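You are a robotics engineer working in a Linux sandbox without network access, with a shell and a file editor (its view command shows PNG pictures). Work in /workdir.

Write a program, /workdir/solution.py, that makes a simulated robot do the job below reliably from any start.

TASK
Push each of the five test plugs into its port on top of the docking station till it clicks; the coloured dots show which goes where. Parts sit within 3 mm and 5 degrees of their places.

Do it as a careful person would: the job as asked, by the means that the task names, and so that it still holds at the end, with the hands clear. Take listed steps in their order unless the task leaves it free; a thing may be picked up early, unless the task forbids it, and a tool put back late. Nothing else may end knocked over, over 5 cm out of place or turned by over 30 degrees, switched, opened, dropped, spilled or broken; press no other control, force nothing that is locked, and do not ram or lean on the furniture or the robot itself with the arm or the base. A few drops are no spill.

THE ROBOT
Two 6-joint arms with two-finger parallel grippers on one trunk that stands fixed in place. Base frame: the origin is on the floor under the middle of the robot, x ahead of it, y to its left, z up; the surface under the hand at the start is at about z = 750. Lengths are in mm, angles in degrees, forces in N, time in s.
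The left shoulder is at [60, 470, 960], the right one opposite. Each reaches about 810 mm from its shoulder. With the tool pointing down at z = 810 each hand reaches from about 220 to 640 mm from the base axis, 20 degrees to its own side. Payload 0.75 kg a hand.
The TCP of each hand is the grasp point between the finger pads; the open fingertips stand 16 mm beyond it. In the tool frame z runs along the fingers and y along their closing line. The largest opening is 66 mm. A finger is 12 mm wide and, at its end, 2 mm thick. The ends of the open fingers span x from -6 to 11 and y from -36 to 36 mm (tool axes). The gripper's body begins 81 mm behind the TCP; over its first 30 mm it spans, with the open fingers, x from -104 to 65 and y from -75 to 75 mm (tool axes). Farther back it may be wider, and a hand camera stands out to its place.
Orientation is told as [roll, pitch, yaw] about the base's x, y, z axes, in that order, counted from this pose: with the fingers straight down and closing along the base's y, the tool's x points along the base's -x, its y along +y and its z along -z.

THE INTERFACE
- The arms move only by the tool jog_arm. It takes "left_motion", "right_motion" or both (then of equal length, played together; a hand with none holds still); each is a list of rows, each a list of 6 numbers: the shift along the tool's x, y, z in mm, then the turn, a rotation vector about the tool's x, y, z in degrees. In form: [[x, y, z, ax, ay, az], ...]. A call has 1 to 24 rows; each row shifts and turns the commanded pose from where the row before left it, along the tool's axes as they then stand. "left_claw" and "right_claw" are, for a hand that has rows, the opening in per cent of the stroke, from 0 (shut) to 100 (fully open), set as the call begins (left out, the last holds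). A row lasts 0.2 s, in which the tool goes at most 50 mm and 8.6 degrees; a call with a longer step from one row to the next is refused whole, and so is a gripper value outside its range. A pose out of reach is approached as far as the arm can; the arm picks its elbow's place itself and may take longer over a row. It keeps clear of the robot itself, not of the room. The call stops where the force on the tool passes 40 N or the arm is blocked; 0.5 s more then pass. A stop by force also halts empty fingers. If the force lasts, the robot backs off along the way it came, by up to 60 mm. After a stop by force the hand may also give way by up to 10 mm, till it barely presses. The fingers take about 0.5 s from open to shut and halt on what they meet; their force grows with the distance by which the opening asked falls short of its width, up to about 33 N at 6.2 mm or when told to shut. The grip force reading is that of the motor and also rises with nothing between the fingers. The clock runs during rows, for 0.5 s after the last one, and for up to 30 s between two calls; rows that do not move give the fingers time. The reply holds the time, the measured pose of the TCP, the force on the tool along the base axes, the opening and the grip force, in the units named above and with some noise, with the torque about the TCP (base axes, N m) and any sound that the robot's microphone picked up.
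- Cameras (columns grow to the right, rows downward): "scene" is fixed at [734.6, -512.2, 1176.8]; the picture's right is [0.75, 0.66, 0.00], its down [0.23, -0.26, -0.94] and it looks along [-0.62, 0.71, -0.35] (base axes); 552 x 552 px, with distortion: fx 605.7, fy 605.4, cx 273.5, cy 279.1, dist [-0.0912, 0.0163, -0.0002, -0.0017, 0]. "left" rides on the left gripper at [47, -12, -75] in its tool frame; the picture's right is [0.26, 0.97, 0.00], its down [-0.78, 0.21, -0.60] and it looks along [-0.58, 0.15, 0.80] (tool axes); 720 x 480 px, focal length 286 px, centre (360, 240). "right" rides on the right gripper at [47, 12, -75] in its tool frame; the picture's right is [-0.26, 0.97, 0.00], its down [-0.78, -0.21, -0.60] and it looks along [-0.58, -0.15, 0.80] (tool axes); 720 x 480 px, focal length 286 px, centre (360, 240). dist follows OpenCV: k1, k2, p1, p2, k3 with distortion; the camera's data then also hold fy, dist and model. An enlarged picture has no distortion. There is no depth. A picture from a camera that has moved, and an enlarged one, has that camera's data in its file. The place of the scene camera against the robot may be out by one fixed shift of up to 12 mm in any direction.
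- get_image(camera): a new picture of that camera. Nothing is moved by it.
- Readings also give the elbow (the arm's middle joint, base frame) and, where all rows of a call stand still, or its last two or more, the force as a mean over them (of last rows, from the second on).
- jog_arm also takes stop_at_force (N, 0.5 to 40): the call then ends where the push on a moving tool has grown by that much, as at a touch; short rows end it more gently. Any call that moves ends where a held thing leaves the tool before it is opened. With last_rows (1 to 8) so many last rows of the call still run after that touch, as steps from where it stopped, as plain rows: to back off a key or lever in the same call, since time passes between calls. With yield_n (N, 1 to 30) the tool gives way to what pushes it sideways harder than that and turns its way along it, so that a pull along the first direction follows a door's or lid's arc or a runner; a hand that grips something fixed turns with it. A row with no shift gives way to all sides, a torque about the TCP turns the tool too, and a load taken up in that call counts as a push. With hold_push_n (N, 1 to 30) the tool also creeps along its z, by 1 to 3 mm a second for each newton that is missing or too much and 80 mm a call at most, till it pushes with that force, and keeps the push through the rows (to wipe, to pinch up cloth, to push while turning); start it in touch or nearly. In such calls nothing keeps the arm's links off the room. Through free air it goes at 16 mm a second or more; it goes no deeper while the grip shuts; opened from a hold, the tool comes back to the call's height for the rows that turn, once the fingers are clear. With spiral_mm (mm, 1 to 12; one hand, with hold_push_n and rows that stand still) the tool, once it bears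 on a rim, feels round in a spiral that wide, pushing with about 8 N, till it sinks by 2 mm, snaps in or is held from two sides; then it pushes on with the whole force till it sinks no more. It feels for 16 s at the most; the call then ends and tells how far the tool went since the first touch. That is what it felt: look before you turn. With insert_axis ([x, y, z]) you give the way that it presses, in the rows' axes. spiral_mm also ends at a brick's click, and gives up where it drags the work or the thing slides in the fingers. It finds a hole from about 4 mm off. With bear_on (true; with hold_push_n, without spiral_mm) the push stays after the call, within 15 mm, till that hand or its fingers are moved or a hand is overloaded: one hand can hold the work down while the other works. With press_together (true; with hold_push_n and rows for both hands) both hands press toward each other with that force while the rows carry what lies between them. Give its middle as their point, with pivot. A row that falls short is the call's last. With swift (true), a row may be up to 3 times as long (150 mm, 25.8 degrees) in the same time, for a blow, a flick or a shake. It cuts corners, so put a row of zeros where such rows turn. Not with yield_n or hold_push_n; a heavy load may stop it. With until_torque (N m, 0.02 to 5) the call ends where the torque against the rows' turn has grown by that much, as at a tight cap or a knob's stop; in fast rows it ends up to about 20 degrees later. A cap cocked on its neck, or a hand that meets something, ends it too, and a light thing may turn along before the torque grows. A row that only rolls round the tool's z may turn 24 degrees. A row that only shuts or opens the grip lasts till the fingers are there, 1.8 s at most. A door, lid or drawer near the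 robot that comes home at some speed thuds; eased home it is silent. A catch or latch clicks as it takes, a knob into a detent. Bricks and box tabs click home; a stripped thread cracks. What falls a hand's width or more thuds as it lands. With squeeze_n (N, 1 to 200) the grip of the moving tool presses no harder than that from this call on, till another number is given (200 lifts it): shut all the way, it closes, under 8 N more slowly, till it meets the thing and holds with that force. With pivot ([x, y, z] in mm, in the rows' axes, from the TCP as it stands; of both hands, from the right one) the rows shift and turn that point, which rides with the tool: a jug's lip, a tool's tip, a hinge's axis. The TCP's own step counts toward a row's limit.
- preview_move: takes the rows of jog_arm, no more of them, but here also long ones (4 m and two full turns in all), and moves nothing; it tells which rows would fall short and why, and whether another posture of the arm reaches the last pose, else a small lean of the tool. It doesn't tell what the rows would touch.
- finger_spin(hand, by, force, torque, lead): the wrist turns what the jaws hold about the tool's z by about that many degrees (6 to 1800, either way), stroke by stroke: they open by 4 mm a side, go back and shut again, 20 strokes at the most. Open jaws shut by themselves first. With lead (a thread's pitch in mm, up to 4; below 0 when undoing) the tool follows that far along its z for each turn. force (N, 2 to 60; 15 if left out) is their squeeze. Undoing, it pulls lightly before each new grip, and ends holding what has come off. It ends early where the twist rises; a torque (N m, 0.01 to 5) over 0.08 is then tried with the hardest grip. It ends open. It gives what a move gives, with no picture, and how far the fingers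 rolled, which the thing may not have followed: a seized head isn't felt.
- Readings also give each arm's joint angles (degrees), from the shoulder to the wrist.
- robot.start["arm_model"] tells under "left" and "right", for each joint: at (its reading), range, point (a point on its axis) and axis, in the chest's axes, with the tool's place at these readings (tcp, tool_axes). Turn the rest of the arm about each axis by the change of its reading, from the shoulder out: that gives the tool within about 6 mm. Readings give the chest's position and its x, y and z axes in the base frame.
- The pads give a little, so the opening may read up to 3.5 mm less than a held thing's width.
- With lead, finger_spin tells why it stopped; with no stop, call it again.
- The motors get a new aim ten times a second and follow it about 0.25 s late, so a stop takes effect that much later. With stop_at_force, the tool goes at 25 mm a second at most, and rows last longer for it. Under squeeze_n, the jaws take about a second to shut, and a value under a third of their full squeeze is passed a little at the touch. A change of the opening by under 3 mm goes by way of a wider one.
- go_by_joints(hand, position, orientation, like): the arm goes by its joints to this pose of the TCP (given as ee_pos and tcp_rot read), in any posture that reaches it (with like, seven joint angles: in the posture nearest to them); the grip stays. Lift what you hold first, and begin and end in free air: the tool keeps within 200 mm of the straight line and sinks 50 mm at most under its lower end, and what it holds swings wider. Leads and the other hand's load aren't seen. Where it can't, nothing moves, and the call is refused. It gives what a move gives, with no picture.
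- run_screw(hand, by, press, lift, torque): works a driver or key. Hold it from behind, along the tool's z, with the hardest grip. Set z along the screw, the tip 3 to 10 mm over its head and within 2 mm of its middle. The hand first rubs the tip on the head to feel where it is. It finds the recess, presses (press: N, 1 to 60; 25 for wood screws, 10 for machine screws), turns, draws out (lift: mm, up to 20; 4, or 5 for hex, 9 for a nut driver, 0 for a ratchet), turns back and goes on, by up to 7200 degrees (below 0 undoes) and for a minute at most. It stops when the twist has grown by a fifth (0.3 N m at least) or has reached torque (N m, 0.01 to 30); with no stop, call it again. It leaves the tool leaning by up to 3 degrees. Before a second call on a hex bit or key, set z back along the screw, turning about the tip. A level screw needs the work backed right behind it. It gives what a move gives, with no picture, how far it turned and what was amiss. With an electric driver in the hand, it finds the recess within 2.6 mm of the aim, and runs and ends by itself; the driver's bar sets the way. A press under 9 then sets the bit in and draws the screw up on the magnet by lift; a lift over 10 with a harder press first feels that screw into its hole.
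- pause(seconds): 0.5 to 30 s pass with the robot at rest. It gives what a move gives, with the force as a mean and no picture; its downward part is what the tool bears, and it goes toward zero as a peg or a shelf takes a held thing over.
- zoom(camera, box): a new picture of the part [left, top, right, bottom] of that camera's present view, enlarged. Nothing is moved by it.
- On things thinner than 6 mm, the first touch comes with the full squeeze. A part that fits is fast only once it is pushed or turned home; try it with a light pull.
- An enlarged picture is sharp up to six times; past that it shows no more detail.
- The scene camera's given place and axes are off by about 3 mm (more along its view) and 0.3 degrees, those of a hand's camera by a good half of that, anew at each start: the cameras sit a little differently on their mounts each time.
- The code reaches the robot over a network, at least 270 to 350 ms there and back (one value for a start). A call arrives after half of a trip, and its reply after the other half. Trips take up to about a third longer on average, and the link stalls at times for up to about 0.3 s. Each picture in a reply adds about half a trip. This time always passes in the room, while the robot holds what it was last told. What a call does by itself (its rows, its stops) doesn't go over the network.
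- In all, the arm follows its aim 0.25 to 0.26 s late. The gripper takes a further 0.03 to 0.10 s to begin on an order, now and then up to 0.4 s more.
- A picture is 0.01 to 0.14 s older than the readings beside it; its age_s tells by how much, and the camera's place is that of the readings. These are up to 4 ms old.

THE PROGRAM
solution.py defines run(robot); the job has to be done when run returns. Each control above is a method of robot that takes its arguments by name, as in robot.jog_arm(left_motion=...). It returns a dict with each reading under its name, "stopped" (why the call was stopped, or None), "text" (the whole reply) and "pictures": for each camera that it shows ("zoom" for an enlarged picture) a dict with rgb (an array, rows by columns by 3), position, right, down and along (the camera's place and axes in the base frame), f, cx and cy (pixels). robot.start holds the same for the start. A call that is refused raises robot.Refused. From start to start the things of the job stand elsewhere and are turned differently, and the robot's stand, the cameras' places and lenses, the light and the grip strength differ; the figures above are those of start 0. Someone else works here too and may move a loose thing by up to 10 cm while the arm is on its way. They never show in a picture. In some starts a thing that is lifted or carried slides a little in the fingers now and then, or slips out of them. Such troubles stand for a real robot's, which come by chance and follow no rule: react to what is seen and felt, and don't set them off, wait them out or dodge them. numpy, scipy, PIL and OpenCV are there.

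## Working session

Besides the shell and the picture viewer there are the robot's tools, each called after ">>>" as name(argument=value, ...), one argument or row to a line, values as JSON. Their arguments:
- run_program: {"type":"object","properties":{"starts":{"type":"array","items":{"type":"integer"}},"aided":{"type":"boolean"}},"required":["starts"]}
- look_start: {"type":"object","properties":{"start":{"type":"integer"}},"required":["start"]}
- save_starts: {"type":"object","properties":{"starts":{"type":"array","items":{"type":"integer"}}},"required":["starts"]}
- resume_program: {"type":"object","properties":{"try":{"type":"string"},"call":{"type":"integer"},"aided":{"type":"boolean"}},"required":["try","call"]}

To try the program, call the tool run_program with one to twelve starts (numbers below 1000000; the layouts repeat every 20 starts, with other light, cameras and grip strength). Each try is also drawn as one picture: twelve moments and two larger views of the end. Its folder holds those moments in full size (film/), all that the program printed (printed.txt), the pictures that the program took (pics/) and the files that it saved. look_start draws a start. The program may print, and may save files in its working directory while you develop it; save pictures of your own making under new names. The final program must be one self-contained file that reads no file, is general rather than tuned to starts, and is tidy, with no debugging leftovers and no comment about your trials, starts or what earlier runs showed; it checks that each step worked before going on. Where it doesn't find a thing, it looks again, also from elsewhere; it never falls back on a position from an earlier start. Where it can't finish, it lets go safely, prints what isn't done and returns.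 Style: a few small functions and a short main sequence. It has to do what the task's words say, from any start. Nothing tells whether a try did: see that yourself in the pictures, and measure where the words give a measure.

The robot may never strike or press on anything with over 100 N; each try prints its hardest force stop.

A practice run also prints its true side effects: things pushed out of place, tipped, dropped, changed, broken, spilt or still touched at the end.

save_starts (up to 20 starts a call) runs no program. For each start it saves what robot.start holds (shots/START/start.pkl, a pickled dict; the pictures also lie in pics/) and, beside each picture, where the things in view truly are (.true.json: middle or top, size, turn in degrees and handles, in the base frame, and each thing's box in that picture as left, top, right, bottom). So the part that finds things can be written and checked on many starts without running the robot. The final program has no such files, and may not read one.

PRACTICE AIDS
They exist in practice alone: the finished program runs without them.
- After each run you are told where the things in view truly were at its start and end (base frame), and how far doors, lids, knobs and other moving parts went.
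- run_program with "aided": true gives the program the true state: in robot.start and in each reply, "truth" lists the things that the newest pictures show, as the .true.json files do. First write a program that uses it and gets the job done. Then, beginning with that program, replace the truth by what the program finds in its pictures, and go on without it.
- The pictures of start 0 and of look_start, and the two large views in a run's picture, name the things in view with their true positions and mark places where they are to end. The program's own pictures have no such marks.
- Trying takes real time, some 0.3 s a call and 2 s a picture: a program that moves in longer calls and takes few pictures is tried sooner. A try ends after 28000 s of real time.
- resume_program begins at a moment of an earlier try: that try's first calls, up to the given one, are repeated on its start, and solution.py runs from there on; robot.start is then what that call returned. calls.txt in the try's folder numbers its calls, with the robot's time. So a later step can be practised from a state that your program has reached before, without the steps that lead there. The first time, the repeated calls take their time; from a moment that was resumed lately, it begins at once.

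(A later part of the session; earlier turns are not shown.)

```bash
cd /workdir; cat src/p4_plan.py src/p5_cell.py
```

```text
# ---------------------------------------------------------------- planning

PLATFORM = box([-418, -700, 240], [182, 700, 840])
TABLE = box([-1500, -2000, 0], [2500, 2000, TABLE_Z])
HOVER = 30.0
PAD = np.array([3.5, 0.0, 7.0])
ALL_LEANS = -130, -120, -110, -100, -90, -70, -58, -45, 0, 20, 48, 58, 70, 90, 100, 110, 120, 130
ALL_SKEWS = (90, 0), *itertools.product((0, 25, -25, 50, -50), (0, 12, -12, 22, -22))
ALL_SPARES = (20, 0), (9, 0), (20, 8), (20, -8)
DETOUR = 25
# `grasp` is the tool's pose in the plug's frame; `target` is the plug's pose at the end.
Plan = namedtuple("Plan", "cost hand grasp opening target", defaults=[None] * 4)
NO_PLAN = Plan(np.inf)


def easiest(plans):
    return min(plans, key=lambda plan: plan.cost, default=NO_PLAN)


def room(tool, opening, boxes):
    """The clearance of the fingers from everything but the table, and that of the gripper's body."""
    fingers = np.vstack([finger(side, opening) for side in (1, -1)])
    return distances(apply(tool, fingers), boxes).min(), distances(apply(tool, BODY), boxes + [TABLE]).min()


def plug_boxes(name, pose):
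    (w, t, length), (tip_w, tip_t, tip) = KINDS[name].body, KINDS[name].tip
    return [box([-w / 2, -t / 2, 0], [w / 2, t / 2, length], pose),
            box([-tip_w / 2, -tip_t / 2, -tip], [tip_w / 2, tip_t / 2, 0], pose)]


def dock_boxes(dock):
    return [box([-15, -125, -86], [15, 125, 0], dock), box([-45, -85, -86], [45, 85, -82], dock),
            box([-21, -76, -86], [21, 76, -50], dock)]


def rack_boxes(rack):
    return [box([-100, -26, 0], [100, 26, 6], rack), box([-97, -12, 0], [97, 12, RACK_HEIGHT], rack)]


def port_pose(dock, name):
    """Where the plug is when it is home."""
    return dock @ shift(y=KINDS[name].port_y) @ spin(z=90)


def strain(hand, tool, opening, boxes):
    """How awkward it is to work at this pose of the tool; infinite if it cannot be done."""
    stretch = max(hand.chain.stretch(tool), hand.chain.stretch(shift(z=HOVER) @ tool) - 2)
    if stretch > MAX_STRETCH:
        return np.inf
    q = hand.joints_for(tool)
    margin = min(*(q - hand.chain.limits[:, 0] - 5), *(hand.chain.limits[:, 1] - q - 3), q[4] - 12, 119 - abs(q[3]))
    if margin < 0:
        return np.inf
    fingers, body = room(tool, opening, boxes)
    if fingers < 0.5 or body < 4:
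        return np.inf
    if stretch > 585 and min(room(hand.raised(tool, tool[2, 3] + 70), opening, boxes)) < 3:
        return np.inf
    cramped = max(7 - fingers, 0) ** 2 / 5 + max(25 - body, 0) ** 2 / 60 + 3 * max(8 - body, 0)
    return cramped + (max(stretch - 570, 0) / 12) ** 2 + max(18 - margin, 0) / 4 + 2 * max(4 - margin, 0)


def headroom(name, pose, grasp, width):
    """How far the fingertips are above the plug's underside."""
    ends = apply(pose @ grasp, [[x, y, 16] for x in (-1, 10.5) for y in (-width / 2 - 3, width / 2 + 3)])
    return ends[:, 2].min() - underside(name, pose)


def off_table(name, pose, grasp, width):
    """The grasp of a plug at this pose, drawn back until the fingertips clear the table."""
    return inv(pose) @ shift(z=max(0.8 - headroom(name, pose, grasp, width), 0)) @ pose @ grasp


def from_above(tool):
    return abs(tool[2, 1]) < 0.4 and tool[2, 2] < -0.5


def squared(name, grasp):
    """What becomes of a grasp as the pads turn the plug flat and centre it; and the width held."""
    (w, t, length), tip = KINDS[name].body, KINDS[name].tip[2]
    line, pad = grasp[:3, 1], apply(grasp, PAD)
    k = abs(line * [1, 1, 0.6]).argmax()
    normal = unit(line * [1, 1, 0]) if name == "white" and k < 2 else np.eye(3)[k] * np.sign(line[k])
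    pad -= normal * ((pad - UP * (length - tip) / 2) @ normal)
    R = turn(np.degrees(np.arccos(min(line @ normal, 1))) * unit(np.cross(line, normal))) @ grasp[:3, :3]
    return frame(R, pad) @ shift(*-PAD), (w, t, length + tip)[k]


def grasps(name, pose, leans, skews=((0, 0),), holds=(10,)):
    """Grasps with the opening that they need. The tool leans from the plug's axis about its closing line,
    towards its camera if the lean is positive; it may be skewed across and about that axis; it holds the plug
    so far from its back."""
    for side, lean, (across, about), hold in itertools.product((0, 90, 180, 270), leans, skews, holds):
        slant = spin(z=side + about) @ spin(x=across) @ spin(y=-lean) @ frame(DOWN)
        grasp = shift(z=KINDS[name].body[2] - hold) @ slant @ shift(*-PAD)
        square, width = squared(name, grasp)
        if from_above(pose @ grasp):
            width += 0.35 * abs(across) * (across != 90) + 0.15 * abs(about)
            yield off_table(name, pose, square if across == 90 else grasp, width), width


def askew(name, grasp):
    """How far the closing fingers will turn the plug."""
    return norm(gap(grasp, squared(name, grasp)[0])[:3])


def flimsiness(name, grasp):
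    """Counts against grasps that are askew, hold little of the plug, or hold it by its ends."""
    square, width = squared(name, grasp)
    return askew(name, grasp) / 8 + (6 if width > KINDS[name].body[2] else (norm(apply(square, PAD)[:2]) / 4) ** 2)


def steady_poses(name):
    """The ways in which the plug can be left on the table."""
    (w, t, length), tip = KINDS[name].body, KINDS[name].tip[2]
    flat = [shift(z=t / 2) @ spin(x=a) for a in (90, -90)] + [shift(z=w / 2) @ spin(y=a) for a in (90, -90)]
    rests = [rest @ shift(z=(tip - length) / 2) for rest in flat] + [shift(z=tip)] * (name == "green")
    return [shift(z=TABLE_Z) @ rest for rest in rests]


class Planner:
    """Finds the easiest next move for one plug: into its port, or to a spot from where that can be done."""

    def __init__(self, hands, name, dock, boxes, spots, failed):
        """`spots`: x, y and how much bare table is around. `failed`: the tool's poses in which a grasp went wrong."""
        self.hands, self.name, self.dock, self.boxes, self.spots, self.failed = hands, name, dock, boxes, spots, failed
        self.rests, self.ports, self.choices, self.onward = steady_poses(name), {}, {}, {}

    def takes(self, pose, choices, spares=((20, 0), (13, 0), (8, 0)), hands=None):
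        """`spares`: by how much the fingers open wider than they must, and how far off the middle they come down."""
        for (grasp, width), hand in itertools.product(choices, hands or self.hands):
            failures = sum(norm(gap(pose @ grasp, tool)[:3]) < 25 for tool in self.failed)
            plans = []
            for spare, off in spares:
                cost = strain(hand, pose @ grasp @ shift(y=off), width + spare, self.boxes) + 4 * failures
                plans.append(Plan(cost + (20 - spare + 2 * abs(off)) / 4, hand, grasp @ shift(y=off), width + spare))
            if easiest(plans).cost < np.inf:
                yield easiest(plans)

    def into_port(self, plan):
        key = plan.hand, tuple(plan.grasp.round(1).ravel())
        if key not in self.ports:
            lean = np.degrees(np.arctan2(-plan.grasp[2, 0], -plan.grasp[2, 2]))
            extra = ((lean - 18) / 22) ** 2 + flimsiness(self.name, plan.grasp) if -25 < lean < 68 else np.inf
            opening = squared(self.name, plan.grasp)[1] + 10
            yaws = range(0, 360, 15 if self.name == "white" else 180)
            self.ports[key] = easiest(Plan(extra + strain(plan.hand, T @ plan.grasp, opening, self.boxes), target=T)
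                                      for T in [port_pose(self.dock, self.name) @ spin(z=yaw) for yaw in yaws])
        return plan._replace(cost=plan.cost + self.ports[key].cost, target=self.ports[key].target)

    def reach(self):
        """What it costs each hand to put the plug into its port, once it has taken it from lying on the table."""
        slanted = [grasp for grasp, _ in grasps(self.name, shift(z=TRAVEL_Z), (50,))]
        return {hand: min(self.into_port(Plan(0, hand, grasp)).cost for grasp in slanted) for hand in self.hands}

    def direct(self, pose, leans=(-10, 0, 10, 20, 30, 38, 45, 50, 55), **options):
        return easiest(map(self.into_port, self.takes(pose, grasps(self.name, pose, leans), **options)))

    def outlook(self, place, i):
        """What it will cost to get the plug home from its i-th steady pose at this place; if need be, by way of
        one more stop."""
        rest = self.rests[i]
        if i not in self.choices:
            leans = ((50, 55), (90, -90)) if lying(rest) else ((20,), ())
            self.choices[i] = [list(grasps(self.name, rest, some)) for some in leans]
        hands = [hand for hand in self.hands if self.reach[hand] < np.inf or not lying(rest)]
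        slanted, upright = (self.takes(place @ rest, choices, ((20, 0),), hands) for choices in self.choices[i])
        cost = easiest(map(self.into_port, slanted)).cost
        return cost if cost < np.inf else DETOUR + easiest(upright).cost

    def aside(self, plan, best=NO_PLAN):
        """The plan completed with where to set the plug down, unless `best` is as good."""
        square, width = squared(self.name, plan.grasp)
        for i, rest in enumerate(self.rests):
            held = off_table(self.name, rest, square, width)
            grasp = plan.grasp @ inv(square) @ held
            base = plan.cost + flimsiness(self.name, grasp) + 3
            yaws = range(0, 360, 15 if lying(rest) else 45) if from_above(rest @ held) else ()
            for (x, y, around), yaw in itertools.product(self.spots, yaws):
                key, cost = (i, x, y, yaw), base + max(110 - around, 0) / 20
                if cost + self.onward.get(key, 3 * lying(rest)) < best.cost - 0.5:
                    place = shift(x, y) @ spin(z=yaw)
                    cost += strain(plan.hand, place @ rest @ held, width + 14, self.boxes)
                    if cost < best.cost and key not in self.onward:
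                        self.onward[key] = self.outlook(place, i)
                    if cost + self.onward.get(key, 0) < best.cost:
                        best = plan._replace(cost=cost + self.onward[key], grasp=grasp, target=place @ rest)
        return best

    def relay(self, pose):
        """The easiest way to put the plug where it can be taken better."""
        best = NO_PLAN
        plain = self.takes(pose, grasps(self.name, pose, ALL_LEANS))
        tricky = self.takes(pose, grasps(self.name, pose, ALL_LEANS, ALL_SKEWS, (11, 18)), ALL_SPARES)
        for plans in (plain, tricky) if lying(pose) else (plain,):
            for plan in sorted(plans, key=lambda plan: plan.cost + flimsiness(self.name, plan.grasp))[:12]:
                best = self.aside(plan, best)
            if best.cost < 20:
                break
        return best

    def plan(self, pose):
        plan = self.direct(pose)
        return plan if plan.cost < 12 else easiest([plan, self.relay(pose)])

    def difficulty(self, pose):
        """A quick estimate of what it costs to get the plug home."""
        direct = self.direct(pose, (-10, 10, 30, 45, 55), spares=((20, 0), (11, 0))).cost
        if direct < 12:
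            return direct
        take = easiest(self.takes(pose, grasps(self.name, pose, ALL_LEANS, holds=(10, 20)), ((14, 0),))).cost
        return min(direct, 8 + min(take, 20) + min(*self.reach.values(), 20))


# ---------------------------------------------------------------- the work place

# From where the table is searched: the hand, and its place from the dock.
LOOKOUTS = [(0, -100, 230), (0, 50, 230), (1, 60, 30), (1, -100, 30), (0, 140, 150), (0, -100, 380), (0, 80, 380),
            (1, 140, -50), (1, -100, -80), (1, 0, 170), (0, -20, 90), (1, -10, -60)]
# From where the dock is seen to calibrate a hand: the place along it, and the tool's swivel and lean.
DOCK_VIEWS = (0, 50, 0), (30, 0, 30), (-20, 80, 20)
# Scores of a sight of a plug.
SHOWN, LIKELY, CLEAR, SURE = 0.5, 0.62, 0.7, 0.9
GROUND_PITCH = 5


def bearing(vector):
    return np.degrees(np.arctan2(vector[1], vector[0]))


def viewpoint(hand, point, away, swivel=0.0, lean=0.0):
    """A pose from which the tool points at the point from `away` mm, leaning out as far as it must."""
    outward = spin(z=bearing(point - hand.chain.shoulder))
    for lean in np.arange(lean, 65, 5):
        pose = shift(*point) @ outward @ spin(y=-lean) @ spin(z=swivel) @ frame(DOWN) @ shift(z=-away)
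        if hand.chain.stretch(pose) < 585:
            break
    return pose


def side_view(point, direction, away=230):
    """A pose from which the camera looks at the point in this direction, and only a little from above."""
    return shift(*point) @ spin(z=direction) @ spin(y=28) @ shift(x=-away) @ spin(y=-57) @ frame(DOWN)


def on_table(dock):
    """The dock's pose, made level and put at its known height."""
    return shift(*dock[:2, 3], TABLE_Z + DOCK_HEIGHT) @ spin(z=rotvec(dock)[2])


def level_grid(dock, xs, ys, z):
    x, y = np.meshgrid(np.arange(*xs), np.arange(*ys))
    return apply(dock, np.stack([x, y, np.full(x.shape, z - dock[2, 3])], -1))


class Cell:
    """The two hands and what is known of the things on the table."""

    def __init__(self, robot):
        self.robot = robot
        self.hands = self.left, self.right = Hand(robot, "left"), Hand(robot, "right")
        self.dock = self.rack = None
        self.calibrated = False
        self.plugs = {}                     # their poses, as far as they are known
        self.seated = {}                    # those in their ports, and whether they have clicked
        self.failed = {name: [] for name in KINDS}
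        self.ground = None                  # a grid of points at the table's height
        self.table = False                  # which of them have been seen to be bare table

    @contextlib.contextmanager
    def attempt(self, what):
        """Reports a step that goes wrong, and carries on."""
        try:
            yield
        except (Failed, self.robot.Refused) as trouble:
            print(f"{what}: {trouble}.")
            trace('FAILED', what, trouble)  #D

    def solids(self, home=()):
        """The boxes that make up each known thing, as things are or as they will be with some more plugs home."""
        solids = {name: plug_boxes(name, port_pose(self.dock, name) if name in {*home, *self.seated} else pose)
                  for name, pose in self.plugs.items()}
        for name, boxes, pose in ("dock", dock_boxes, self.dock), ("rack", rack_boxes, self.rack):
            if pose is not None:
                solids[name] = boxes(pose)
        return solids

    def obstacles(self, name, home=()):
        return [PLATFORM, *(part for other, boxes in self.solids(home).items() if other != name for part in boxes)]

    def screened(self, view):
        for name, boxes in self.solids().items():
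            view.screen(name, map(corners, boxes))
        for hand in self.hands:
            view.screen(hand, finger_tips(hand.pose, hand.width))
        return view

    def look(self, hand, at=None, span=None):
        """A picture that knows what may be in its way."""
        view = self.screened(hand.look(at, span))
        _T.update(dock=self.dock, plugs=dict(self.plugs)); keep(hand, view)  #D
        return view

    def other(self, hand):
        return self.left if hand is self.right else self.right

    def travel(self, hand, goal):
        self.other(hand).park()
        hand.swing(goal)

    def watch(self, hand, name, descent):
        """Brings the other hand to where it sees the plug at its port, across the line of sight of this hand,
        which is to come down by so much. Returns the hands that see it."""
        watcher, port = self.other(hand), port_pose(self.dock, name)
        tools = [hand.pose, shift(z=-descent) @ hand.pose]
        boxes = [part for tool in tools for part in body_boxes(tool)]
        hulls = [ConvexHull(part) for part in [*map(corners, boxes), *finger_tips(tools[1], hand.width)]]
        marks = apply(port, np.vstack([circle(8) * 6 + UP * z for z in (0, 5, 10, 15)]))
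        shape, choices = np.vstack([BODY, finger(1, STROKE), finger(-1, STROKE)]), []
        for turned, away in itertools.product(range(-40, 41, 10), (220, 270)):
            direction = bearing(port[:3, 3] - watcher.chain.shoulder) + turned
            pose = side_view(port[:3, 3], direction, away)
            cost = strain(watcher, pose, STROKE, self.obstacles(name)) + abs(turned) / 20 + away / 100
            if abs(direction) < 72 and cost < np.inf and distances(apply(pose, shape), boxes).min() > 45:
                across = abs(np.sin(np.radians(direction - bearing(-hand.pose[:3, 0]))))
                hidden = blocked(apply(pose, watcher.mount[:3, 3]), marks, hulls).mean()
                choices.append((cost - 20 * across * (1 - hidden), pose))
                trace('      watch', direction, away, cost, across, hidden)  #D
        if choices:
            if watcher.width < STROKE - 3:
                watcher.grip(STROKE, 1)
            watcher.swing(min(choices, key=lambda choice: choice[0])[1])
        return [hand, watcher] if choices else [hand]

    def spy_dock(self):
        """Finds roughly where the dock is."""
        for hand, y in (self.right, -120), (self.right, -250), (self.right, 0), (self.left, 150), (self.left, 0):
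            self.travel(hand, viewpoint(hand, np.array([400, y, TABLE_Z + DOCK_HEIGHT]), 170, hand.side * 45))
            found = find_dock(self.look(hand), shift(400, -120, TABLE_Z + DOCK_HEIGHT), 400)
            if found:
                return on_table(found[0])
        raise Failed("the docking station was not found")

    def learn_dock(self):
        """Finds the dock and calibrates both arms by looking at it from several sides."""
        for hand in self.hands:
            hand.find_fingers()
        self.dock, sightings, misfit = self.spy_dock(), [], 0.0
        for hand, (y, swivel, lean) in itertools.product((self.right, self.left), DOCK_VIEWS):
            point = apply(self.dock, [0, -y * hand.side + 25 * (hand is self.left), 0])
            self.travel(hand, viewpoint(hand, point, 105, hand.side * swivel, lean))
            tag('dock')  #D
            view = self.look(hand)
            found = find_dock(view, self.dock, 70)
            trace('dock', hand.name, found and gap(found[0], self.dock))  #D
            if found:
                sightings.append(sighting(hand, view, *found))
                self.dock, misfit = calibrate(self.hands, sightings, self.dock)
        self.ground = level_grid(self.dock, (-200, 260, GROUND_PITCH), (-180, 500, GROUND_PITCH), TABLE_Z)
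        if len(sightings) < 5 or misfit > 40:
            raise Failed("the views of the docking station do not agree")
        self.calibrated = True

    def note(self, name, pose):
        """Records where the plug is and, if it stands in the rack, where that is."""
        self.plugs[name] = pose
        slotted = [n for n, T in self.plugs.items() if n in RACK_SLOTS and not lying(T) and T[2, 3] < TABLE_Z + 40]
        if name in slotted:
            along = pose[:3, 0] * np.sign(pose[0, 0])
            if len(slotted) == 2:
                pair = (self.plugs["red"] - self.plugs["blue"])[:3, 3] / (RACK_SLOTS["red"] - RACK_SLOTS["blue"])
                along = pair if norm(pair - along) < 0.25 else along
            self.rack = shift(*pose[:3, 3]) @ spin(z=bearing(along)) @ shift(-RACK_SLOTS[name], 0, -RACK_HEIGHT)
            trace('rack', self.rack[:3, 3], rotvec(self.rack))  #D

    def spot(self, hand, name, points, floor, doubted):
        """Has a closer look for the plug at these points. At the doubted point, only a sure sight counts."""
        sights = []
        for point in points:
            tag('far ' + name)  #D
            score, pose = find_plug(self.look(hand, point, 90), name, point, floor, 20)
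            if score > (SURE if doubted is not None and norm(point - doubted) < 16 else LIKELY):
                sights.append((score, pose))
            if score > SURE:
                break
        if sights:
            self.note(name, surest(sights)[1])
            tell(name)  #D

    def scan(self, hand, x, y, on_dock=True, doubted=None):
        """Looks down from above this place for the plugs whose places are not known."""
        self.travel(hand, shift(x, y, 1030) @ spin(y=15 * (x < self.dock[0, 3] - 50)) @ frame(DOWN))
        if hand.width < STROKE - 3:
            hand.grip(STROKE)
        tag('scan')  #D
        view = self.look(hand)
        self.table |= wooden(view, self.ground.reshape(-1, 3)).reshape(self.ground.shape[:2])
        floors = [(TABLE_Z, (-170, 230, 2), (-170, 500, 2)), (self.dock[2, 3], (-40, 40, 2), (-150, 150, 2))]
        for name, (floor, xs, ys) in itertools.product(KINDS, floors if on_dock else floors[:1]):
            if name not in self.plugs:
                grid = level_grid(self.dock, xs, ys, floor + KINDS[name].body[1])
                self.spot(hand, name, likely_places(self.screened(view), name, grid, floor), floor, doubted)

    def lookouts(self):
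        return [(self.hands[i], *apply(self.dock, [x, y, 0])[:2]) for i, x, y in LOOKOUTS]

    def survey(self):
        """Looks over the table until all plugs are found; the first time, from four places at least."""
        least = 0 if self.plugs else 4
        for count, place in enumerate(self.lookouts()):
            if count < least or len(self.plugs) < len(KINDS):
                self.scan(*place, on_dock=count >= least)

    def seek(self, name, near):
        """Forgets where a plug was and looks for it, beginning near this point. A poor sight of it at
        that very point counts only if it shows nowhere else."""
        hand = min(self.hands, key=lambda hand: norm(hand.chain.shoulder - near))
        places = sorted(self.lookouts(), key=lambda place: norm(near[:2] - place[1:] - [50, 0]))
        places.insert(0, (hand, max(near[0] - 60, 260), near[1]))
        self.plugs.pop(name, None)
        for count, place in enumerate(places + places[:3]):
            if name not in self.plugs:
                self.scan(*place, doubted=near if count < len(places) else None)

    def planner(self, name, home=()):
        boxes = self.obstacles(name, home)
        away = distances(self.ground.reshape(-1, 3), boxes).reshape(self.table.shape)
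        around = GROUND_PITCH * distance_transform_edt(binary_closing(self.table | (away < 10), np.ones((5, 5))))
        spots = np.dstack([self.ground[..., :2], around])[::5, ::5][((around > 45) & (away > 28))[::5, ::5]]
        return Planner(self.hands, name, self.dock, boxes, spots[np.argsort(-spots[:, 2])], self.failed[name])

    def best_order(self):
        """The order in which the plugs that are left hinder each other least."""
        @functools.cache
        def difficulty(name, home):
            return self.planner(name, home).difficulty(self.plugs[name])

        left = [name for name in KINDS if name in self.plugs and name not in self.seated]
        return min(itertools.permutations(left),
                   key=lambda order: sum(difficulty(name, frozenset(order[:i])) for i, name in enumerate(order)))
```

```bash
cd /workdir; cat src/p6_job.py
```

```text
# ---------------------------------------------------------------- taking a plug

def sight_plug(cell, name, plan):
    """Brings the open fingers over the plug and measures it from there."""
    hand, known = plan.hand, cell.plugs[name]
    hand.grip(plan.opening, 1)
    cell.travel(hand, shift(z=HOVER) @ known @ plan.grasp)
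    middle = body_middle(name, known)
    floor = TABLE_Z if middle[2] < cell.dock[2, 3] else cell.dock[2, 3]
    tag('near ' + name)  #D
    score, pose = find_plug(cell.look(hand, middle, 80), name, middle, floor, 15, known)
    tell(name)  #D
    if score < CLEAR:
        cell.seek(name, middle)
        raise Failed("it did not show where it had been")
    cell.note(name, nearest_twin(name, pose, known))
    change = gap(cell.plugs[name], known)
    trace('   change', change)  #D
    fingers, body = room(cell.plugs[name] @ plan.grasp, plan.opening, cell.obstacles(name))
    if norm(change[:3]) > 10 or norm(change[3:]) > 12 or fingers < -1.5 or body < 1:
        raise Failed("it lies otherwise than it seemed")
    return cell.plugs[name]


def reach_down(cell, name, plan):
    """Brings the fingers down round the plug and nearly shuts them; returns the plug's pose. If one finger is
    higher than the other, the hand has to follow them down to the table as they close."""
    hand, width = plan.hand, squared(name, plan.grasp)[1]
    pose = sight_plug(cell, name, plan)
    hand.settle(shift(z=22) @ pose @ plan.grasp, PAD, 2)
    hand.line(shift(z=7) @ pose @ plan.grasp, pace=5)
    tag('between ' + name)  #D
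    share, closer = refit_plug([cell.look(hand, body_middle(name, pose), 70)], name, pose, (0.3, 0.3, 4, 3, 3, 1.5))
    pose = closer if share > SHOWN else pose
    tool, touching = pose @ plan.grasp, headroom(name, pose, plan.grasp, plan.opening) < 2.5
    hand.settle(shift(z=6 * touching + abs(tool[2, 1]) * (plan.opening - width) / 2) @ tool, PAD, 2, 2 + touching)
    for opening in np.linspace(plan.opening, width + 5, 4)[1:] if abs(tool[2, 1]) > 0.1 else [width + 5]:
        if touching:
            hand.push(shift(z=-1) @ tool, PAD, 2)
        hand.grip(opening)
    if touching and abs(tool[2, 1]) > 0.1:
        hand.push(shift(z=-1) @ tool, PAD, 2)
    return pose


def take(cell, name, plan):
    """Picks the plug up. One that the fingers had to turn far is let go again, to be taken squarely."""
    hand, width = plan.hand, squared(name, plan.grasp)[1]
    cell.failed[name].append(cell.plugs[name] @ plan.grasp)
    pose = reach_down(cell, name, plan)
    grasp = inv(pose) @ hand.pose
    trace('   grasp off', inv(plan.grasp)[:3, :3] @ gap(grasp, plan.grasp)[3:], 'headroom', headroom(name, pose, grasp, width))  #D
    hand.grip(0, 4)
    if abs(hand.width + 1.5 - width) > 2.7:
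        hand.grip(plan.opening)
        hand.line(shift(z=HOVER) @ hand.pose, pace=5)
        raise Failed("the fingers did not close on it squarely")
    hand.held, hand.source = inv(squared(name, grasp)[0]), pose @ grasp
    cell.failed[name].pop()
    if askew(name, plan.grasp) > 35:
        cell.plugs[name] = pose @ plan.grasp @ inv(squared(name, plan.grasp)[0])
        release(hand, name)
    else:
        hand.line(shift(z=HOVER) @ hand.pose, pace=5)
        tag('held ' + name)  #D
        look_at_held(cell, hand, name)


def empty(hand, name):
    return hand.width < KINDS[name].body[1] - 4


def measure_held(hand, name, views):
    """Updates how the plug sits in the fingers; tells whether the pictures show that. Only the other hand
    can see how it has pivoted between them."""
    if empty(hand, name):
        raise Failed("it slipped out of the fingers")
    watched = any(norm(view.eye - hand.pose[:3, 3]) > 150 for view in views)
    spread = (1.0, 4, 1.0, 3.5, 1.0, 3.5) if watched else (0.4, 0.8, 0.4, 2.5, 0.6, 2.5)
    share, pose = refit_plug(views, name, hand.pose @ hand.held, spread, hand.pose)
    for pivot in (0, 18, -18, 36, -36, 54, -54) if watched and share < SHOWN + 0.15 else ():
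        guess = hand.pose @ shift(*PAD) @ spin(y=pivot) @ shift(*-PAD) @ hand.held
        better, other = refit_plug(views, name, guess, (1.0, 6, 1.0, 6, 1.0, 6), hand.pose)
        if better - 0.12 > share:
            share, pose = better - 0.12, other
    trace('   HELD', name, share, len(views), np.kron(np.eye(2), hand.pose[:3, :3].T) @ gap(pose, hand.pose @ hand.held))  #D
    tell(name)  #D
    if share > SHOWN:
        hand.held = inv(hand.pose) @ pose
    return share > SHOWN


def look_at_held(cell, hand, name):
    measure_held(hand, name, [cell.look(hand, body_middle(name, hand.pose @ hand.held), 70)])


def release(hand, name):
    """Lets go gently, with time for the plug to come to rest between the fingers, and draws the hand up."""
    width, hand.held = squared(name, inv(hand.held))[1], None
    hand.grip(width + 4, 5)
    hand.grip(width + 11)
    hand.line(shift(z=HOVER) @ hand.pose, pace=6)


def set_down(cell, name, plan):
    """Puts the held plug on the table. One that is let go aslant is looked for anew."""
    hand, target = plan.hand, plan.target
    cell.travel(hand, shift(z=HOVER) @ target @ inv(hand.held))
    tag('down ' + name)  #D
    look_at_held(cell, hand, name)
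    goal = target @ inv(hand.held)
    with cell.attempt(f"Setting the {name} plug down"):
        hand.line(shift(z=8) @ goal)
        hand.line(shift(z=-3 - min(headroom(name, target, inv(hand.held), hand.width), 0)) @ goal, pace=3)
        hand.ease_off()
    cell.plugs[name] = shift(*(hand.pose @ hand.held - target)[:2, 3]) @ target
    release(hand, name)
    tell(name)  #D
    if 0.1 < abs(target[2, 2]) < 0.99:
        cell.seek(name, target[:3, 3])


# ---------------------------------------------------------------- plugging in

def tilt(pose):
    return np.degrees(np.arccos(min(pose[2, 2], 1)))


def sight_port(cell, name, hands, plug):
    """Pictures from these hands of the port and of the plug that is at about this pose. The first hand's picture
    tells where the dock is; the others are set to agree with it. Only those are returned that show the dock."""
    views, point = [], (port_pose(cell.dock, name)[:3, 3] + body_middle(name, plug)) / 2
    for hand in hands:
        view = cell.look(hand, point, 110)
        view.screen(name, map(corners, plug_boxes(name, plug)))
        dock = refit_dock(view, cell.dock)
        if dock is not None and hand is hands[0]:
            cell.dock = on_table(dock)
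        if dock is not None:
            view.pose = cell.dock @ inv(dock) @ view.pose
            views.append(view)
    return views


class Insertion:
    """Takes the held plug into its port, watched from two sides."""

    def __init__(self, cell, name, plan):
        self.cell, self.name, self.hand, self.grasp = cell, name, plan.hand, plan.grasp
        self.seat, self.length = inv(cell.dock) @ plan.target, KINDS[name].tip[2]
        self.hands = [self.hand]

    @property
    def tip(self):
        return apply(self.hand.held, [0, 0, -self.length])

    @property
    def miss(self):
        """Where the plug's tip is from the middle of the port's mouth."""
        return apply(self.hand.pose, self.tip) - (self.cell.dock @ self.seat)[:3, 3]

    def goal(self, height):
        """The tool's pose with the plug upright and its tip so high above the mouth."""
        slid = gap(*(squared(self.name, grasp)[0] for grasp in (inv(self.hand.held), self.grasp)))
        if norm(slid[:3]) > 20 or norm(slid[3:]) > 13:
            raise Failed("it has slid in the fingers")
        return shift(z=self.length + height) @ self.cell.dock @ self.seat @ inv(self.hand.held)

    def measure(self):
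        """Updates the places of the port and of the plug in the fingers; tells whether the pictures show both."""
        views = sight_port(self.cell, self.name, self.hands, self.hand.pose @ self.hand.held)
        shown = bool(views) and measure_held(self.hand, self.name, views)
        trace('   MISS', self.miss, rotvec(self.hand.pose @ self.hand.held @ inv(self.cell.dock @ self.seat)))  #D
        return shown

    def arrive(self):
        cell, hand = self.cell, self.hand
        cell.travel(hand, self.goal(36))
        tag('over ' + self.name)  #D
        if not sight_port(cell, self.name, [hand], hand.pose @ hand.held):
            before, cell.dock = cell.dock, cell.spy_dock()
            if norm(gap(cell.dock, before)) > 8:
                raise Failed("the docking station has moved")
            cell.travel(hand, self.goal(36))
        self.hands = cell.watch(hand, self.name, 36 + self.length)

    def aim(self):
        """Brings the tip just over the mouth; tells whether it is seen to be there."""
        hand, way = self.hand, self.hand.way_down(self.tip)
        hand.settle(self.goal(15), PAD, 5, 5)
        tag('high ' + self.name)  #D
        if not self.measure():
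            return False
        for _ in range(3):
            hand.descend(shift(*way * 3.5) @ self.goal(0), self.tip, way)
            tag('last ' + self.name)  #D
            if not self.measure():
                return False
            if norm(self.miss - way * self.miss[2]) < 1.0 and tilt(hand.pose @ hand.held) < 2.5:
                break
        return True

    def press(self, spiral):
        """Feels for the port and pushes; tells whether the plug is in it."""
        hand = self.hand
        hand.clicked = False
        hand.feel(self.tip, spiral)
        trace('   FELT', self.name, '-', hand.clicked, self.miss)  #D
        for force in 14, 20, 0:
            tag('pressed ' + self.name)  #D
            shown = self.measure()
            if hand.clicked and (not shown or tilt(hand.pose @ hand.held) < 3):
                break
            if not shown or self.miss[2] > -2.5 or norm(self.miss[:2]) > 3:
                return hand.clicked
            if force:
                hand.push(self.goal(max(self.miss[2] - 3, -self.length)), self.tip, force)
                trace('   PUSHED', self.name, force, hand.clicked, self.miss)  #D
        return True

    def run(self):
        """Tells whether the plug has been left in its port."""
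        cell, name, hand = self.cell, self.name, self.hand
        self.arrive()
        for spiral in 3, 5, 7:
            if not self.aim():
                break
            if self.press(spiral):
                cell.seated[name] = hand.clicked
                cell.other(hand).park()
                release(hand, name)
                return True
        return False


def press_down(cell, name):
    """Presses on the back of a plug in its port with shut fingers, to click it home and to set it upright."""
    back, fingertip = [0, 0, KINDS[name].body[2]], np.array([9.5, 0, 16])
    top = apply(port_pose(cell.dock, name), back)
    choices = [(hand, viewpoint(hand, top, 0, swivel, 12) @ shift(*-fingertip))
               for hand in cell.hands for swivel in (0, 20, -20)]
    hand, tool = min(choices, key=lambda c: strain(*c, 0, cell.obstacles(name)) + 20 * c[1][2, 2])
    hand.grip(30, 1)
    cell.travel(hand, shift(z=22) @ tool)
    tag('thumb ' + name)  #D
    views = sight_port(cell, name, cell.watch(hand, name, 22), port_pose(cell.dock, name))
    share, pose = find_in_port(cell, name, views)
    if share < SHOWN:
        return
    start, end = (shift(*apply(T, back) - top) @ tool for T in (pose, port_pose(cell.dock, name)))
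    hand.grip(0)
    hand.clicked = False
    hand.settle(shift(z=4) @ start, fingertip, 0.8)
    for force in 12, 22:
        hand.push(end, fingertip, force)
        cell.seated[name] |= hand.clicked
        trace('   THUMB', name, force, hand.clicked)  #D
        if cell.seated[name]:
            break
    hand.line(shift(z=22) @ hand.pose, pace=5)
    cell.other(hand).park()


def find_in_port(cell, name, views):
    home = port_pose(cell.dock, name)
    share, pose = surest(refit_plug(views, name, shift(z=z) @ home, (4, 4, 2, 1, 1, 2.5)) for z in (1, 5) if views)
    trace('   INPORT', name, share, len(views), gap(home if pose is None else pose, home))  #D
    tell(name)  #D
    return share, pose


def face_dock(cell):
    """Brings both cameras to look at the dock from its sides; tells whether it shows there."""
    middle = cell.dock[:3, 3]
    for hand in cell.hands:
        hand.grip(STROKE, 1)
        hand.park()
    for hand in cell.hands:
        hand.swing(side_view(middle, np.clip(bearing(middle - hand.chain.shoulder), -50, 50)))
    tag('inspect dock')  #D
    found = find_dock(cell.look(cell.left, middle, 240), cell.dock, 70)
    cell.dock = on_table(found[0]) if found else cell.dock
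    return bool(found)


def inspect(cell):
    """Measures the plugs in their ports from both sides. Forgets those that are not there, and returns those that
    still have to be pressed down."""
    if not face_dock(cell):
        cell.dock = cell.spy_dock()
        face_dock(cell)
    amiss = []
    for name in sorted(cell.seated):
        tag('inspect ' + name)  #D
        views = sight_port(cell, name, cell.hands, port_pose(cell.dock, name))
        share, pose = find_in_port(cell, name, views)
        if views and share < SHOWN:
            trace('NOT HOME', name)  #D
            del cell.seated[name], cell.plugs[name]
        elif not views or tilt(pose) > 3 or pose[2, 3] - cell.dock[2, 3] > 2.2 or not cell.seated[name]:
            amiss.append(name)
    return amiss


# ---------------------------------------------------------------- the job

ROUNDS, TRIES = 5, 9


def move_held(cell, hand, name, stuck):
    """Where to take the plug that the hand holds; at worst, back to where it came from. One that is `stuck`
    is only set down."""
    planner, held, back = cell.planner(name), Plan(0, hand, inv(hand.held)), hand.source @ hand.held
    plan = NO_PLAN if stuck else planner.into_port(held)
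    back = shift(z=underside(name, cell.plugs[name]) - underside(name, back)) @ back
    return plan if plan.cost < 20 else easiest([plan, planner.aside(held), held._replace(cost=1000, target=back)])


def next_move(cell, name, stuck):
    """What to do with the plug as it now lies or is held."""
    for hand in cell.hands:
        if hand.held is not None:
            hand.grip(0)
            if not empty(hand, name):
                return move_held(cell, hand, name, stuck)
            hand.held = None
            cell.seek(name, hand.pose[:3, 3])
    for again in False, True:
        if again and name in cell.plugs:
            cell.seek(name, body_middle(name, cell.plugs[name]))
        plan = cell.planner(name).plan(cell.plugs[name]) if name in cell.plugs else NO_PLAN
        if plan.cost < np.inf:
            return plan
    return NO_PLAN


def plug_in(cell, name):
    """Gets one plug into its port, by way of the table if it has to be taken anew. Once the tries are used up,
    it is only set down, so that the hands end empty."""
    stuck = False
    for used_up in [False] * TRIES + [True] * 4:
        with cell.attempt(f"The {name} plug"):
            plan = next_move(cell, name, stuck or used_up)
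            if plan.hand is None or (plan.hand.held is None and used_up):
                return
            trace('PLAN', name, plan.hand.name, plan.cost, 'open', plan.opening, 'lean', np.degrees(np.arctan2(-plan.grasp[2, 0], -plan.grasp[2, 2])), plan.target[:3, 3], 'skew', norm(gap(plan.grasp, squared(name, plan.grasp)[0])[:3]), 'stretch', plan.hand.chain.stretch(plan.target @ plan.grasp))  #D
            if plan.hand.held is None:
                take(cell, name, plan)
            if plan.hand.held is None:
                continue
            if plan.target[2, 3] < cell.dock[2, 3] - 10:
                set_down(cell, name, plan)
            elif Insertion(cell, name, plan).run():
                return
            stuck = plan.hand.held is not None
    for hand in cell.hands:
        if hand.held is not None:
            release(hand, name)


def work_round(cell):
    """Plugs in what is left and checks all; returns the plugs that are not seen to be home."""
    if not cell.calibrated:
        cell.learn_dock()
    cell.survey()
    for name in cell.best_order():
        plug_in(cell, name)
        if name in cell.seated and not cell.seated[name]:
            press_down(cell, name)
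    amiss = inspect(cell)
    for name in amiss:
        press_down(cell, name)
    return [name for name in KINDS if name in amiss or name not in cell.seated]


def run(robot):
    cell, left = Cell(robot), list(KINDS)
    _T['truth'] = robot.start.get('truth')  #D
    for _ in range(ROUNDS):
        with cell.attempt("The job"):
            left = work_round(cell)
        if not left:
            break
    for hand in cell.hands:
        with cell.attempt("Clearing the hands"):
            hand.park()
    print("Not seen to be home: " + ", ".join(left) if left else "All five plugs clicked home.")
```

```bash
cd /workdir; grep -n "TRUTH\|PLAN\|FAILED\|==\|FELT\|PUSHED" runs/031_start1552/dbg.txt | cut -c1-200 | sed -n 20,140p; cat runs/031_start1552/printed.txt
```

```text
104:  69.3 == far white
107:  69.3    TRUTH [([284.0, -129.0, 755.0], 116.0, 90)] dock [[410.0, -195.0, 797.0]]
110:  89.5 == scan
117: 104.1 == scan
121: 108.4 == scan
123: 108.4 PLAN green left 4.27 open 34.0 lean 20.0 [354.35 -47.58 763.  ] skew 0.0 stretch 538.07
131: 134.0 == near green
134: 134.0    TRUTH [([476.0, 108.0, 771.0], 30.0, 0)] dock [[410.0, -195.0, 797.0]]
141: 139.6 == between green
152: 147.7 == held green
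156: 147.7    TRUTH [([475.0, 108.0, 801.0], 37.0, 1)] dock [[410.0, -195.0, 797.0]]
164: 161.3 == down green
168: 161.3    TRUTH [([360.0, -50.0, 803.0], -90.0, 1)] dock [[410.0, -195.0, 797.0]]
178: 172.6    TRUTH [([361.0, -51.0, 771.0], -90.0, 0)] dock [[410.0, -195.0, 797.0]]
179: 172.6 PLAN green right 0.01 open 35.0 lean 20.0 [ 405.59 -192.14  835.76] skew 0.0 stretch 403.59
191: 192.8 == near green
194: 192.8    TRUTH [([361.0, -51.0, 771.0], -90.0, 0)] dock [[410.0, -195.0, 797.0]]
201: 197.4 == between green
215: 206.2 == held green
219: 206.2    TRUTH [([362.0, -50.0, 802.0], -91.0, 0)] dock [[410.0, -195.0, 797.0]]
226: 213.8 == over green
243: 225.1 == high green
250: 225.1    TRUTH [([410.0, -195.0, 873.0], -89.0, 2)] dock [[410.0, -195.0, 797.0]]
277: 244.6 == last green
284: 244.6    TRUTH [([411.0, -195.0, 862.0], -89.0, 0)] dock [[410.0, -195.0, 797.0]]
311: 265.0 == last green
318: 265.0    TRUTH [([410.0, -193.0, 862.0], -89.0, 3)] dock [[410.0, -195.0, 797.0]]
345: 284.0 == last green
352: 284.0    TRUTH [([412.0, -197.0, 861.0], -89.0, 3)] dock [[410.0, -195.0, 797.0]]
355: 299.9    FELT green - True [  0.19   0.19 -13.49]
356: 299.9 == pressed green
363: 299.9    TRUTH [([409.0, -196.0, 845.0], -89.0, 2)] dock [[410.0, -195.0, 797.0]]
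372: 318.0 PLAN yellow left 8.51 open 32.0 lean 90.0 [398.31  94.62 760.5 ] skew 0.0 stretch 499.18
383: 341.0 == near yellow
386: 341.0    TRUTH [([330.0, 55.0, 760.0], 3.0, 90)] dock [[410.0, -195.0, 797.0]]
393: 346.1 == between yellow
407: 358.6 == held yellow
411: 358.6    TRUTH [([331.0, 52.0, 790.0], 74.0, 90)] dock [[410.0, -195.0, 797.0]]
420: 378.2 == down yellow
424: 378.2    TRUTH [([413.0, 102.0, 794.0], -168.0, 89)] dock [[410.0, -195.0, 797.0]]
434: 389.4    TRUTH [([412.0, 99.0, 760.0], -120.0, 90)] dock [[410.0, -195.0, 797.0]]
435: 389.4 PLAN yellow left 5.42 open 32.0 lean 55.0 [ 405.96 -148.53  836.  ] skew 0.0 stretch 567.71
443: 399.7 == near yellow
446: 399.7    TRUTH [([412.0, 99.0, 760.0], -120.0, 90)] dock [[410.0, -195.0, 797.0]]
453: 405.0 == between yellow
467: 417.2 == held yellow
471: 417.2    TRUTH [([412.0, 100.0, 788.0], -160.0, 90)] dock [[410.0, -195.0, 797.0]]
479: 430.9 == over yellow
502: 441.3 == high yellow
509: 441.3    TRUTH [([408.0, -151.0, 869.0], 90.0, 1)] dock [[410.0, -195.0, 797.0]]
536: 460.3 == last yellow
543: 460.3    TRUTH [([408.0, -151.0, 857.0], 90.0, 0)] dock [[410.0, -195.0, 797.0]]
570: 479.0 == last yellow
577: 479.0    TRUTH [([411.0, -151.0, 856.0], 90.0, 1)] dock [[410.0, -195.0, 797.0]]
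580: 486.7    FELT yellow - True [ 0.97 -2.07 -9.36]
581: 486.7 == pressed yellow
588: 486.7    TRUTH [([410.0, -153.0, 846.0], 90.0, 1)] dock [[410.0, -197.0, 797.0]]
596: 502.3 PLAN blue right 0.96 open 28.0 lean 30.0 [ 406.69 -239.08  836.  ] skew 0.0 stretch 378.88
608: 522.5 == near blue
611: 522.5    TRUTH [([399.0, 19.0, 783.0], 6.0, 0)] dock [[410.0, -197.0, 797.0]]
619: 527.0 == between blue
630: 535.2 == held blue
634: 535.2    TRUTH [([398.0, 22.0, 813.0], 4.0, 1)] dock [[410.0, -197.0, 797.0]]
642: 549.1 == over blue
660: 562.8 == high blue
667: 562.8    TRUTH [([410.0, -240.0, 865.0], 90.0, 2)] dock [[410.0, -197.0, 797.0]]
689: 578.5 == last blue
696: 578.5    TRUTH [([410.0, -239.0, 857.0], 90.0, 1)] dock [[410.0, -197.0, 797.0]]
703: 585.0 == last blue
710: 585.0    TRUTH [([410.0, -239.0, 857.0], 91.0, 0)] dock [[410.0, -197.0, 797.0]]
737: 604.0 == last blue
744: 604.0    TRUTH [([411.0, -240.0, 856.0], 90.0, 1)] dock [[410.0, -197.0, 797.0]]
747: 613.2    FELT blue - True [ 0.64 -1.23 -6.47]
748: 613.2 == pressed blue
755: 613.2    TRUTH [([410.0, -242.0, 847.0], 90.0, 2)] dock [[410.0, -197.0, 797.0]]
764: 632.6 PLAN white right 9.18 open 31.0 lean -90.0 [ 531.27 -264.06  755.5 ] skew 0.0 stretch 508.95
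773: 649.1 == near white
780: 649.1    TRUTH [([284.0, -129.0, 755.0], 116.0, 90)] dock [[410.0, -197.0, 797.0]]
790: 657.3 == between white
805: 671.0 FAILED The white plug the fingers did not close on it squarely
806: 671.0 PLAN white right 9.18 open 31.0 lean 90.0 [ 531.27 -264.06  755.5 ] skew 0.0 stretch 506.31
815: 691.6 == near white
822: 691.6    TRUTH [([305.0, -58.0, 756.0], 119.0, 90)] dock [[410.0, -197.0, 797.0]]
828: 704.9 == scan
831: 704.9 == far white
834: 704.9    TRUTH [([305.0, -58.0, 756.0], 119.0, 90)] dock [[410.0, -197.0, 797.0]]
835: 704.9 FAILED The white plug it did not show where it had been
836: 704.9 PLAN white right 13.83 open 31.0 lean 100.0 [ 531.27 -264.06  755.5 ] skew 0.0 stretch 520.47
842: 721.5 == near white
845: 721.5    TRUTH [([305.0, -58.0, 756.0], 119.0, 90)] dock [[410.0, -197.0, 797.0]]
852: 727.7 == between white
866: 739.9 == held white
870: 739.9    TRUTH [([306.0, -60.0, 785.0], 119.0, 90)] dock [[410.0, -197.0, 797.0]]
878: 753.6 == down white
882: 753.6    TRUTH [([535.0, -276.0, 786.0], -2.0, 91)] dock [[410.0, -197.0, 797.0]]
892: 764.8    TRUTH [([535.0, -277.0, 756.0], -1.0, 90)] dock [[410.0, -197.0, 797.0]]
893: 764.8 PLAN white right 4.27 open 31.0 lean 50.0 [ 407.31 -281.1   836.  ] skew 0.0 stretch 274.37
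901: 775.9 == near white
904: 775.9    TRUTH [([535.0, -277.0, 756.0], -1.0, 90)] dock [[410.0, -197.0, 797.0]]
914: 783.3 == between white
928: 795.7 == held white
932: 795.7    TRUTH [([538.0, -277.0, 790.0], -2.0, 91)] dock [[410.0, -197.0, 797.0]]
940: 811.3 == over white
956: 822.7 == high white
963: 822.7    TRUTH [([411.0, -286.0, 874.0], -140.0, 2)] dock [[410.0, -197.0, 797.0]]
990: 842.4 == last white
997: 842.4    TRUTH [([412.0, -282.0, 862.0], -140.0, 0)] dock [[410.0, -197.0, 797.0]]
1024: 862.9 == last white
1031: 862.9    TRUTH [([414.0, -285.0, 862.0], -144.0, 1)] dock [[410.0, -197.0, 797.0]]
1058: 882.0 == last white
1065: 882.0    TRUTH [([411.0, -283.0, 863.0], -144.0, 0)] dock [[410.0, -197.0, 797.0]]
1068: 895.7    FELT white - False [  1.     0.88 -10.72]
1069: 895.7 == pressed white
1076: 895.7    TRUTH [([410.0, -285.0, 848.0], -145.0, 6)] dock [[410.0, -199.0, 797.0]]
1081: 903.8    PUSHED white 14 True [ -0.38  -0.78 -15.35]
1082: 903.8 == pressed white
1089: 903.8    TRUTH [([409.0, -287.0, 843.0], -145.0, 0)] dock [[410.0, -199.0, 797.0]]
1098: 922.1 PLAN red right 4.13 open 29.0 lean 30.0 [ 406.49 -106.05  836.  ] skew 0.0 stretch 443.36
1107: 937.8 == near red
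1112: 937.8    TRUTH [([479.0, 27.0, 784.0], 6.0, 0)] dock [[410.0, -199.0, 797.0]]
1120: 944.4 == between red
The white plug: the fingers did not close on it squarely.
The white plug: it did not show where it had been.
All five plugs clicked home.
```

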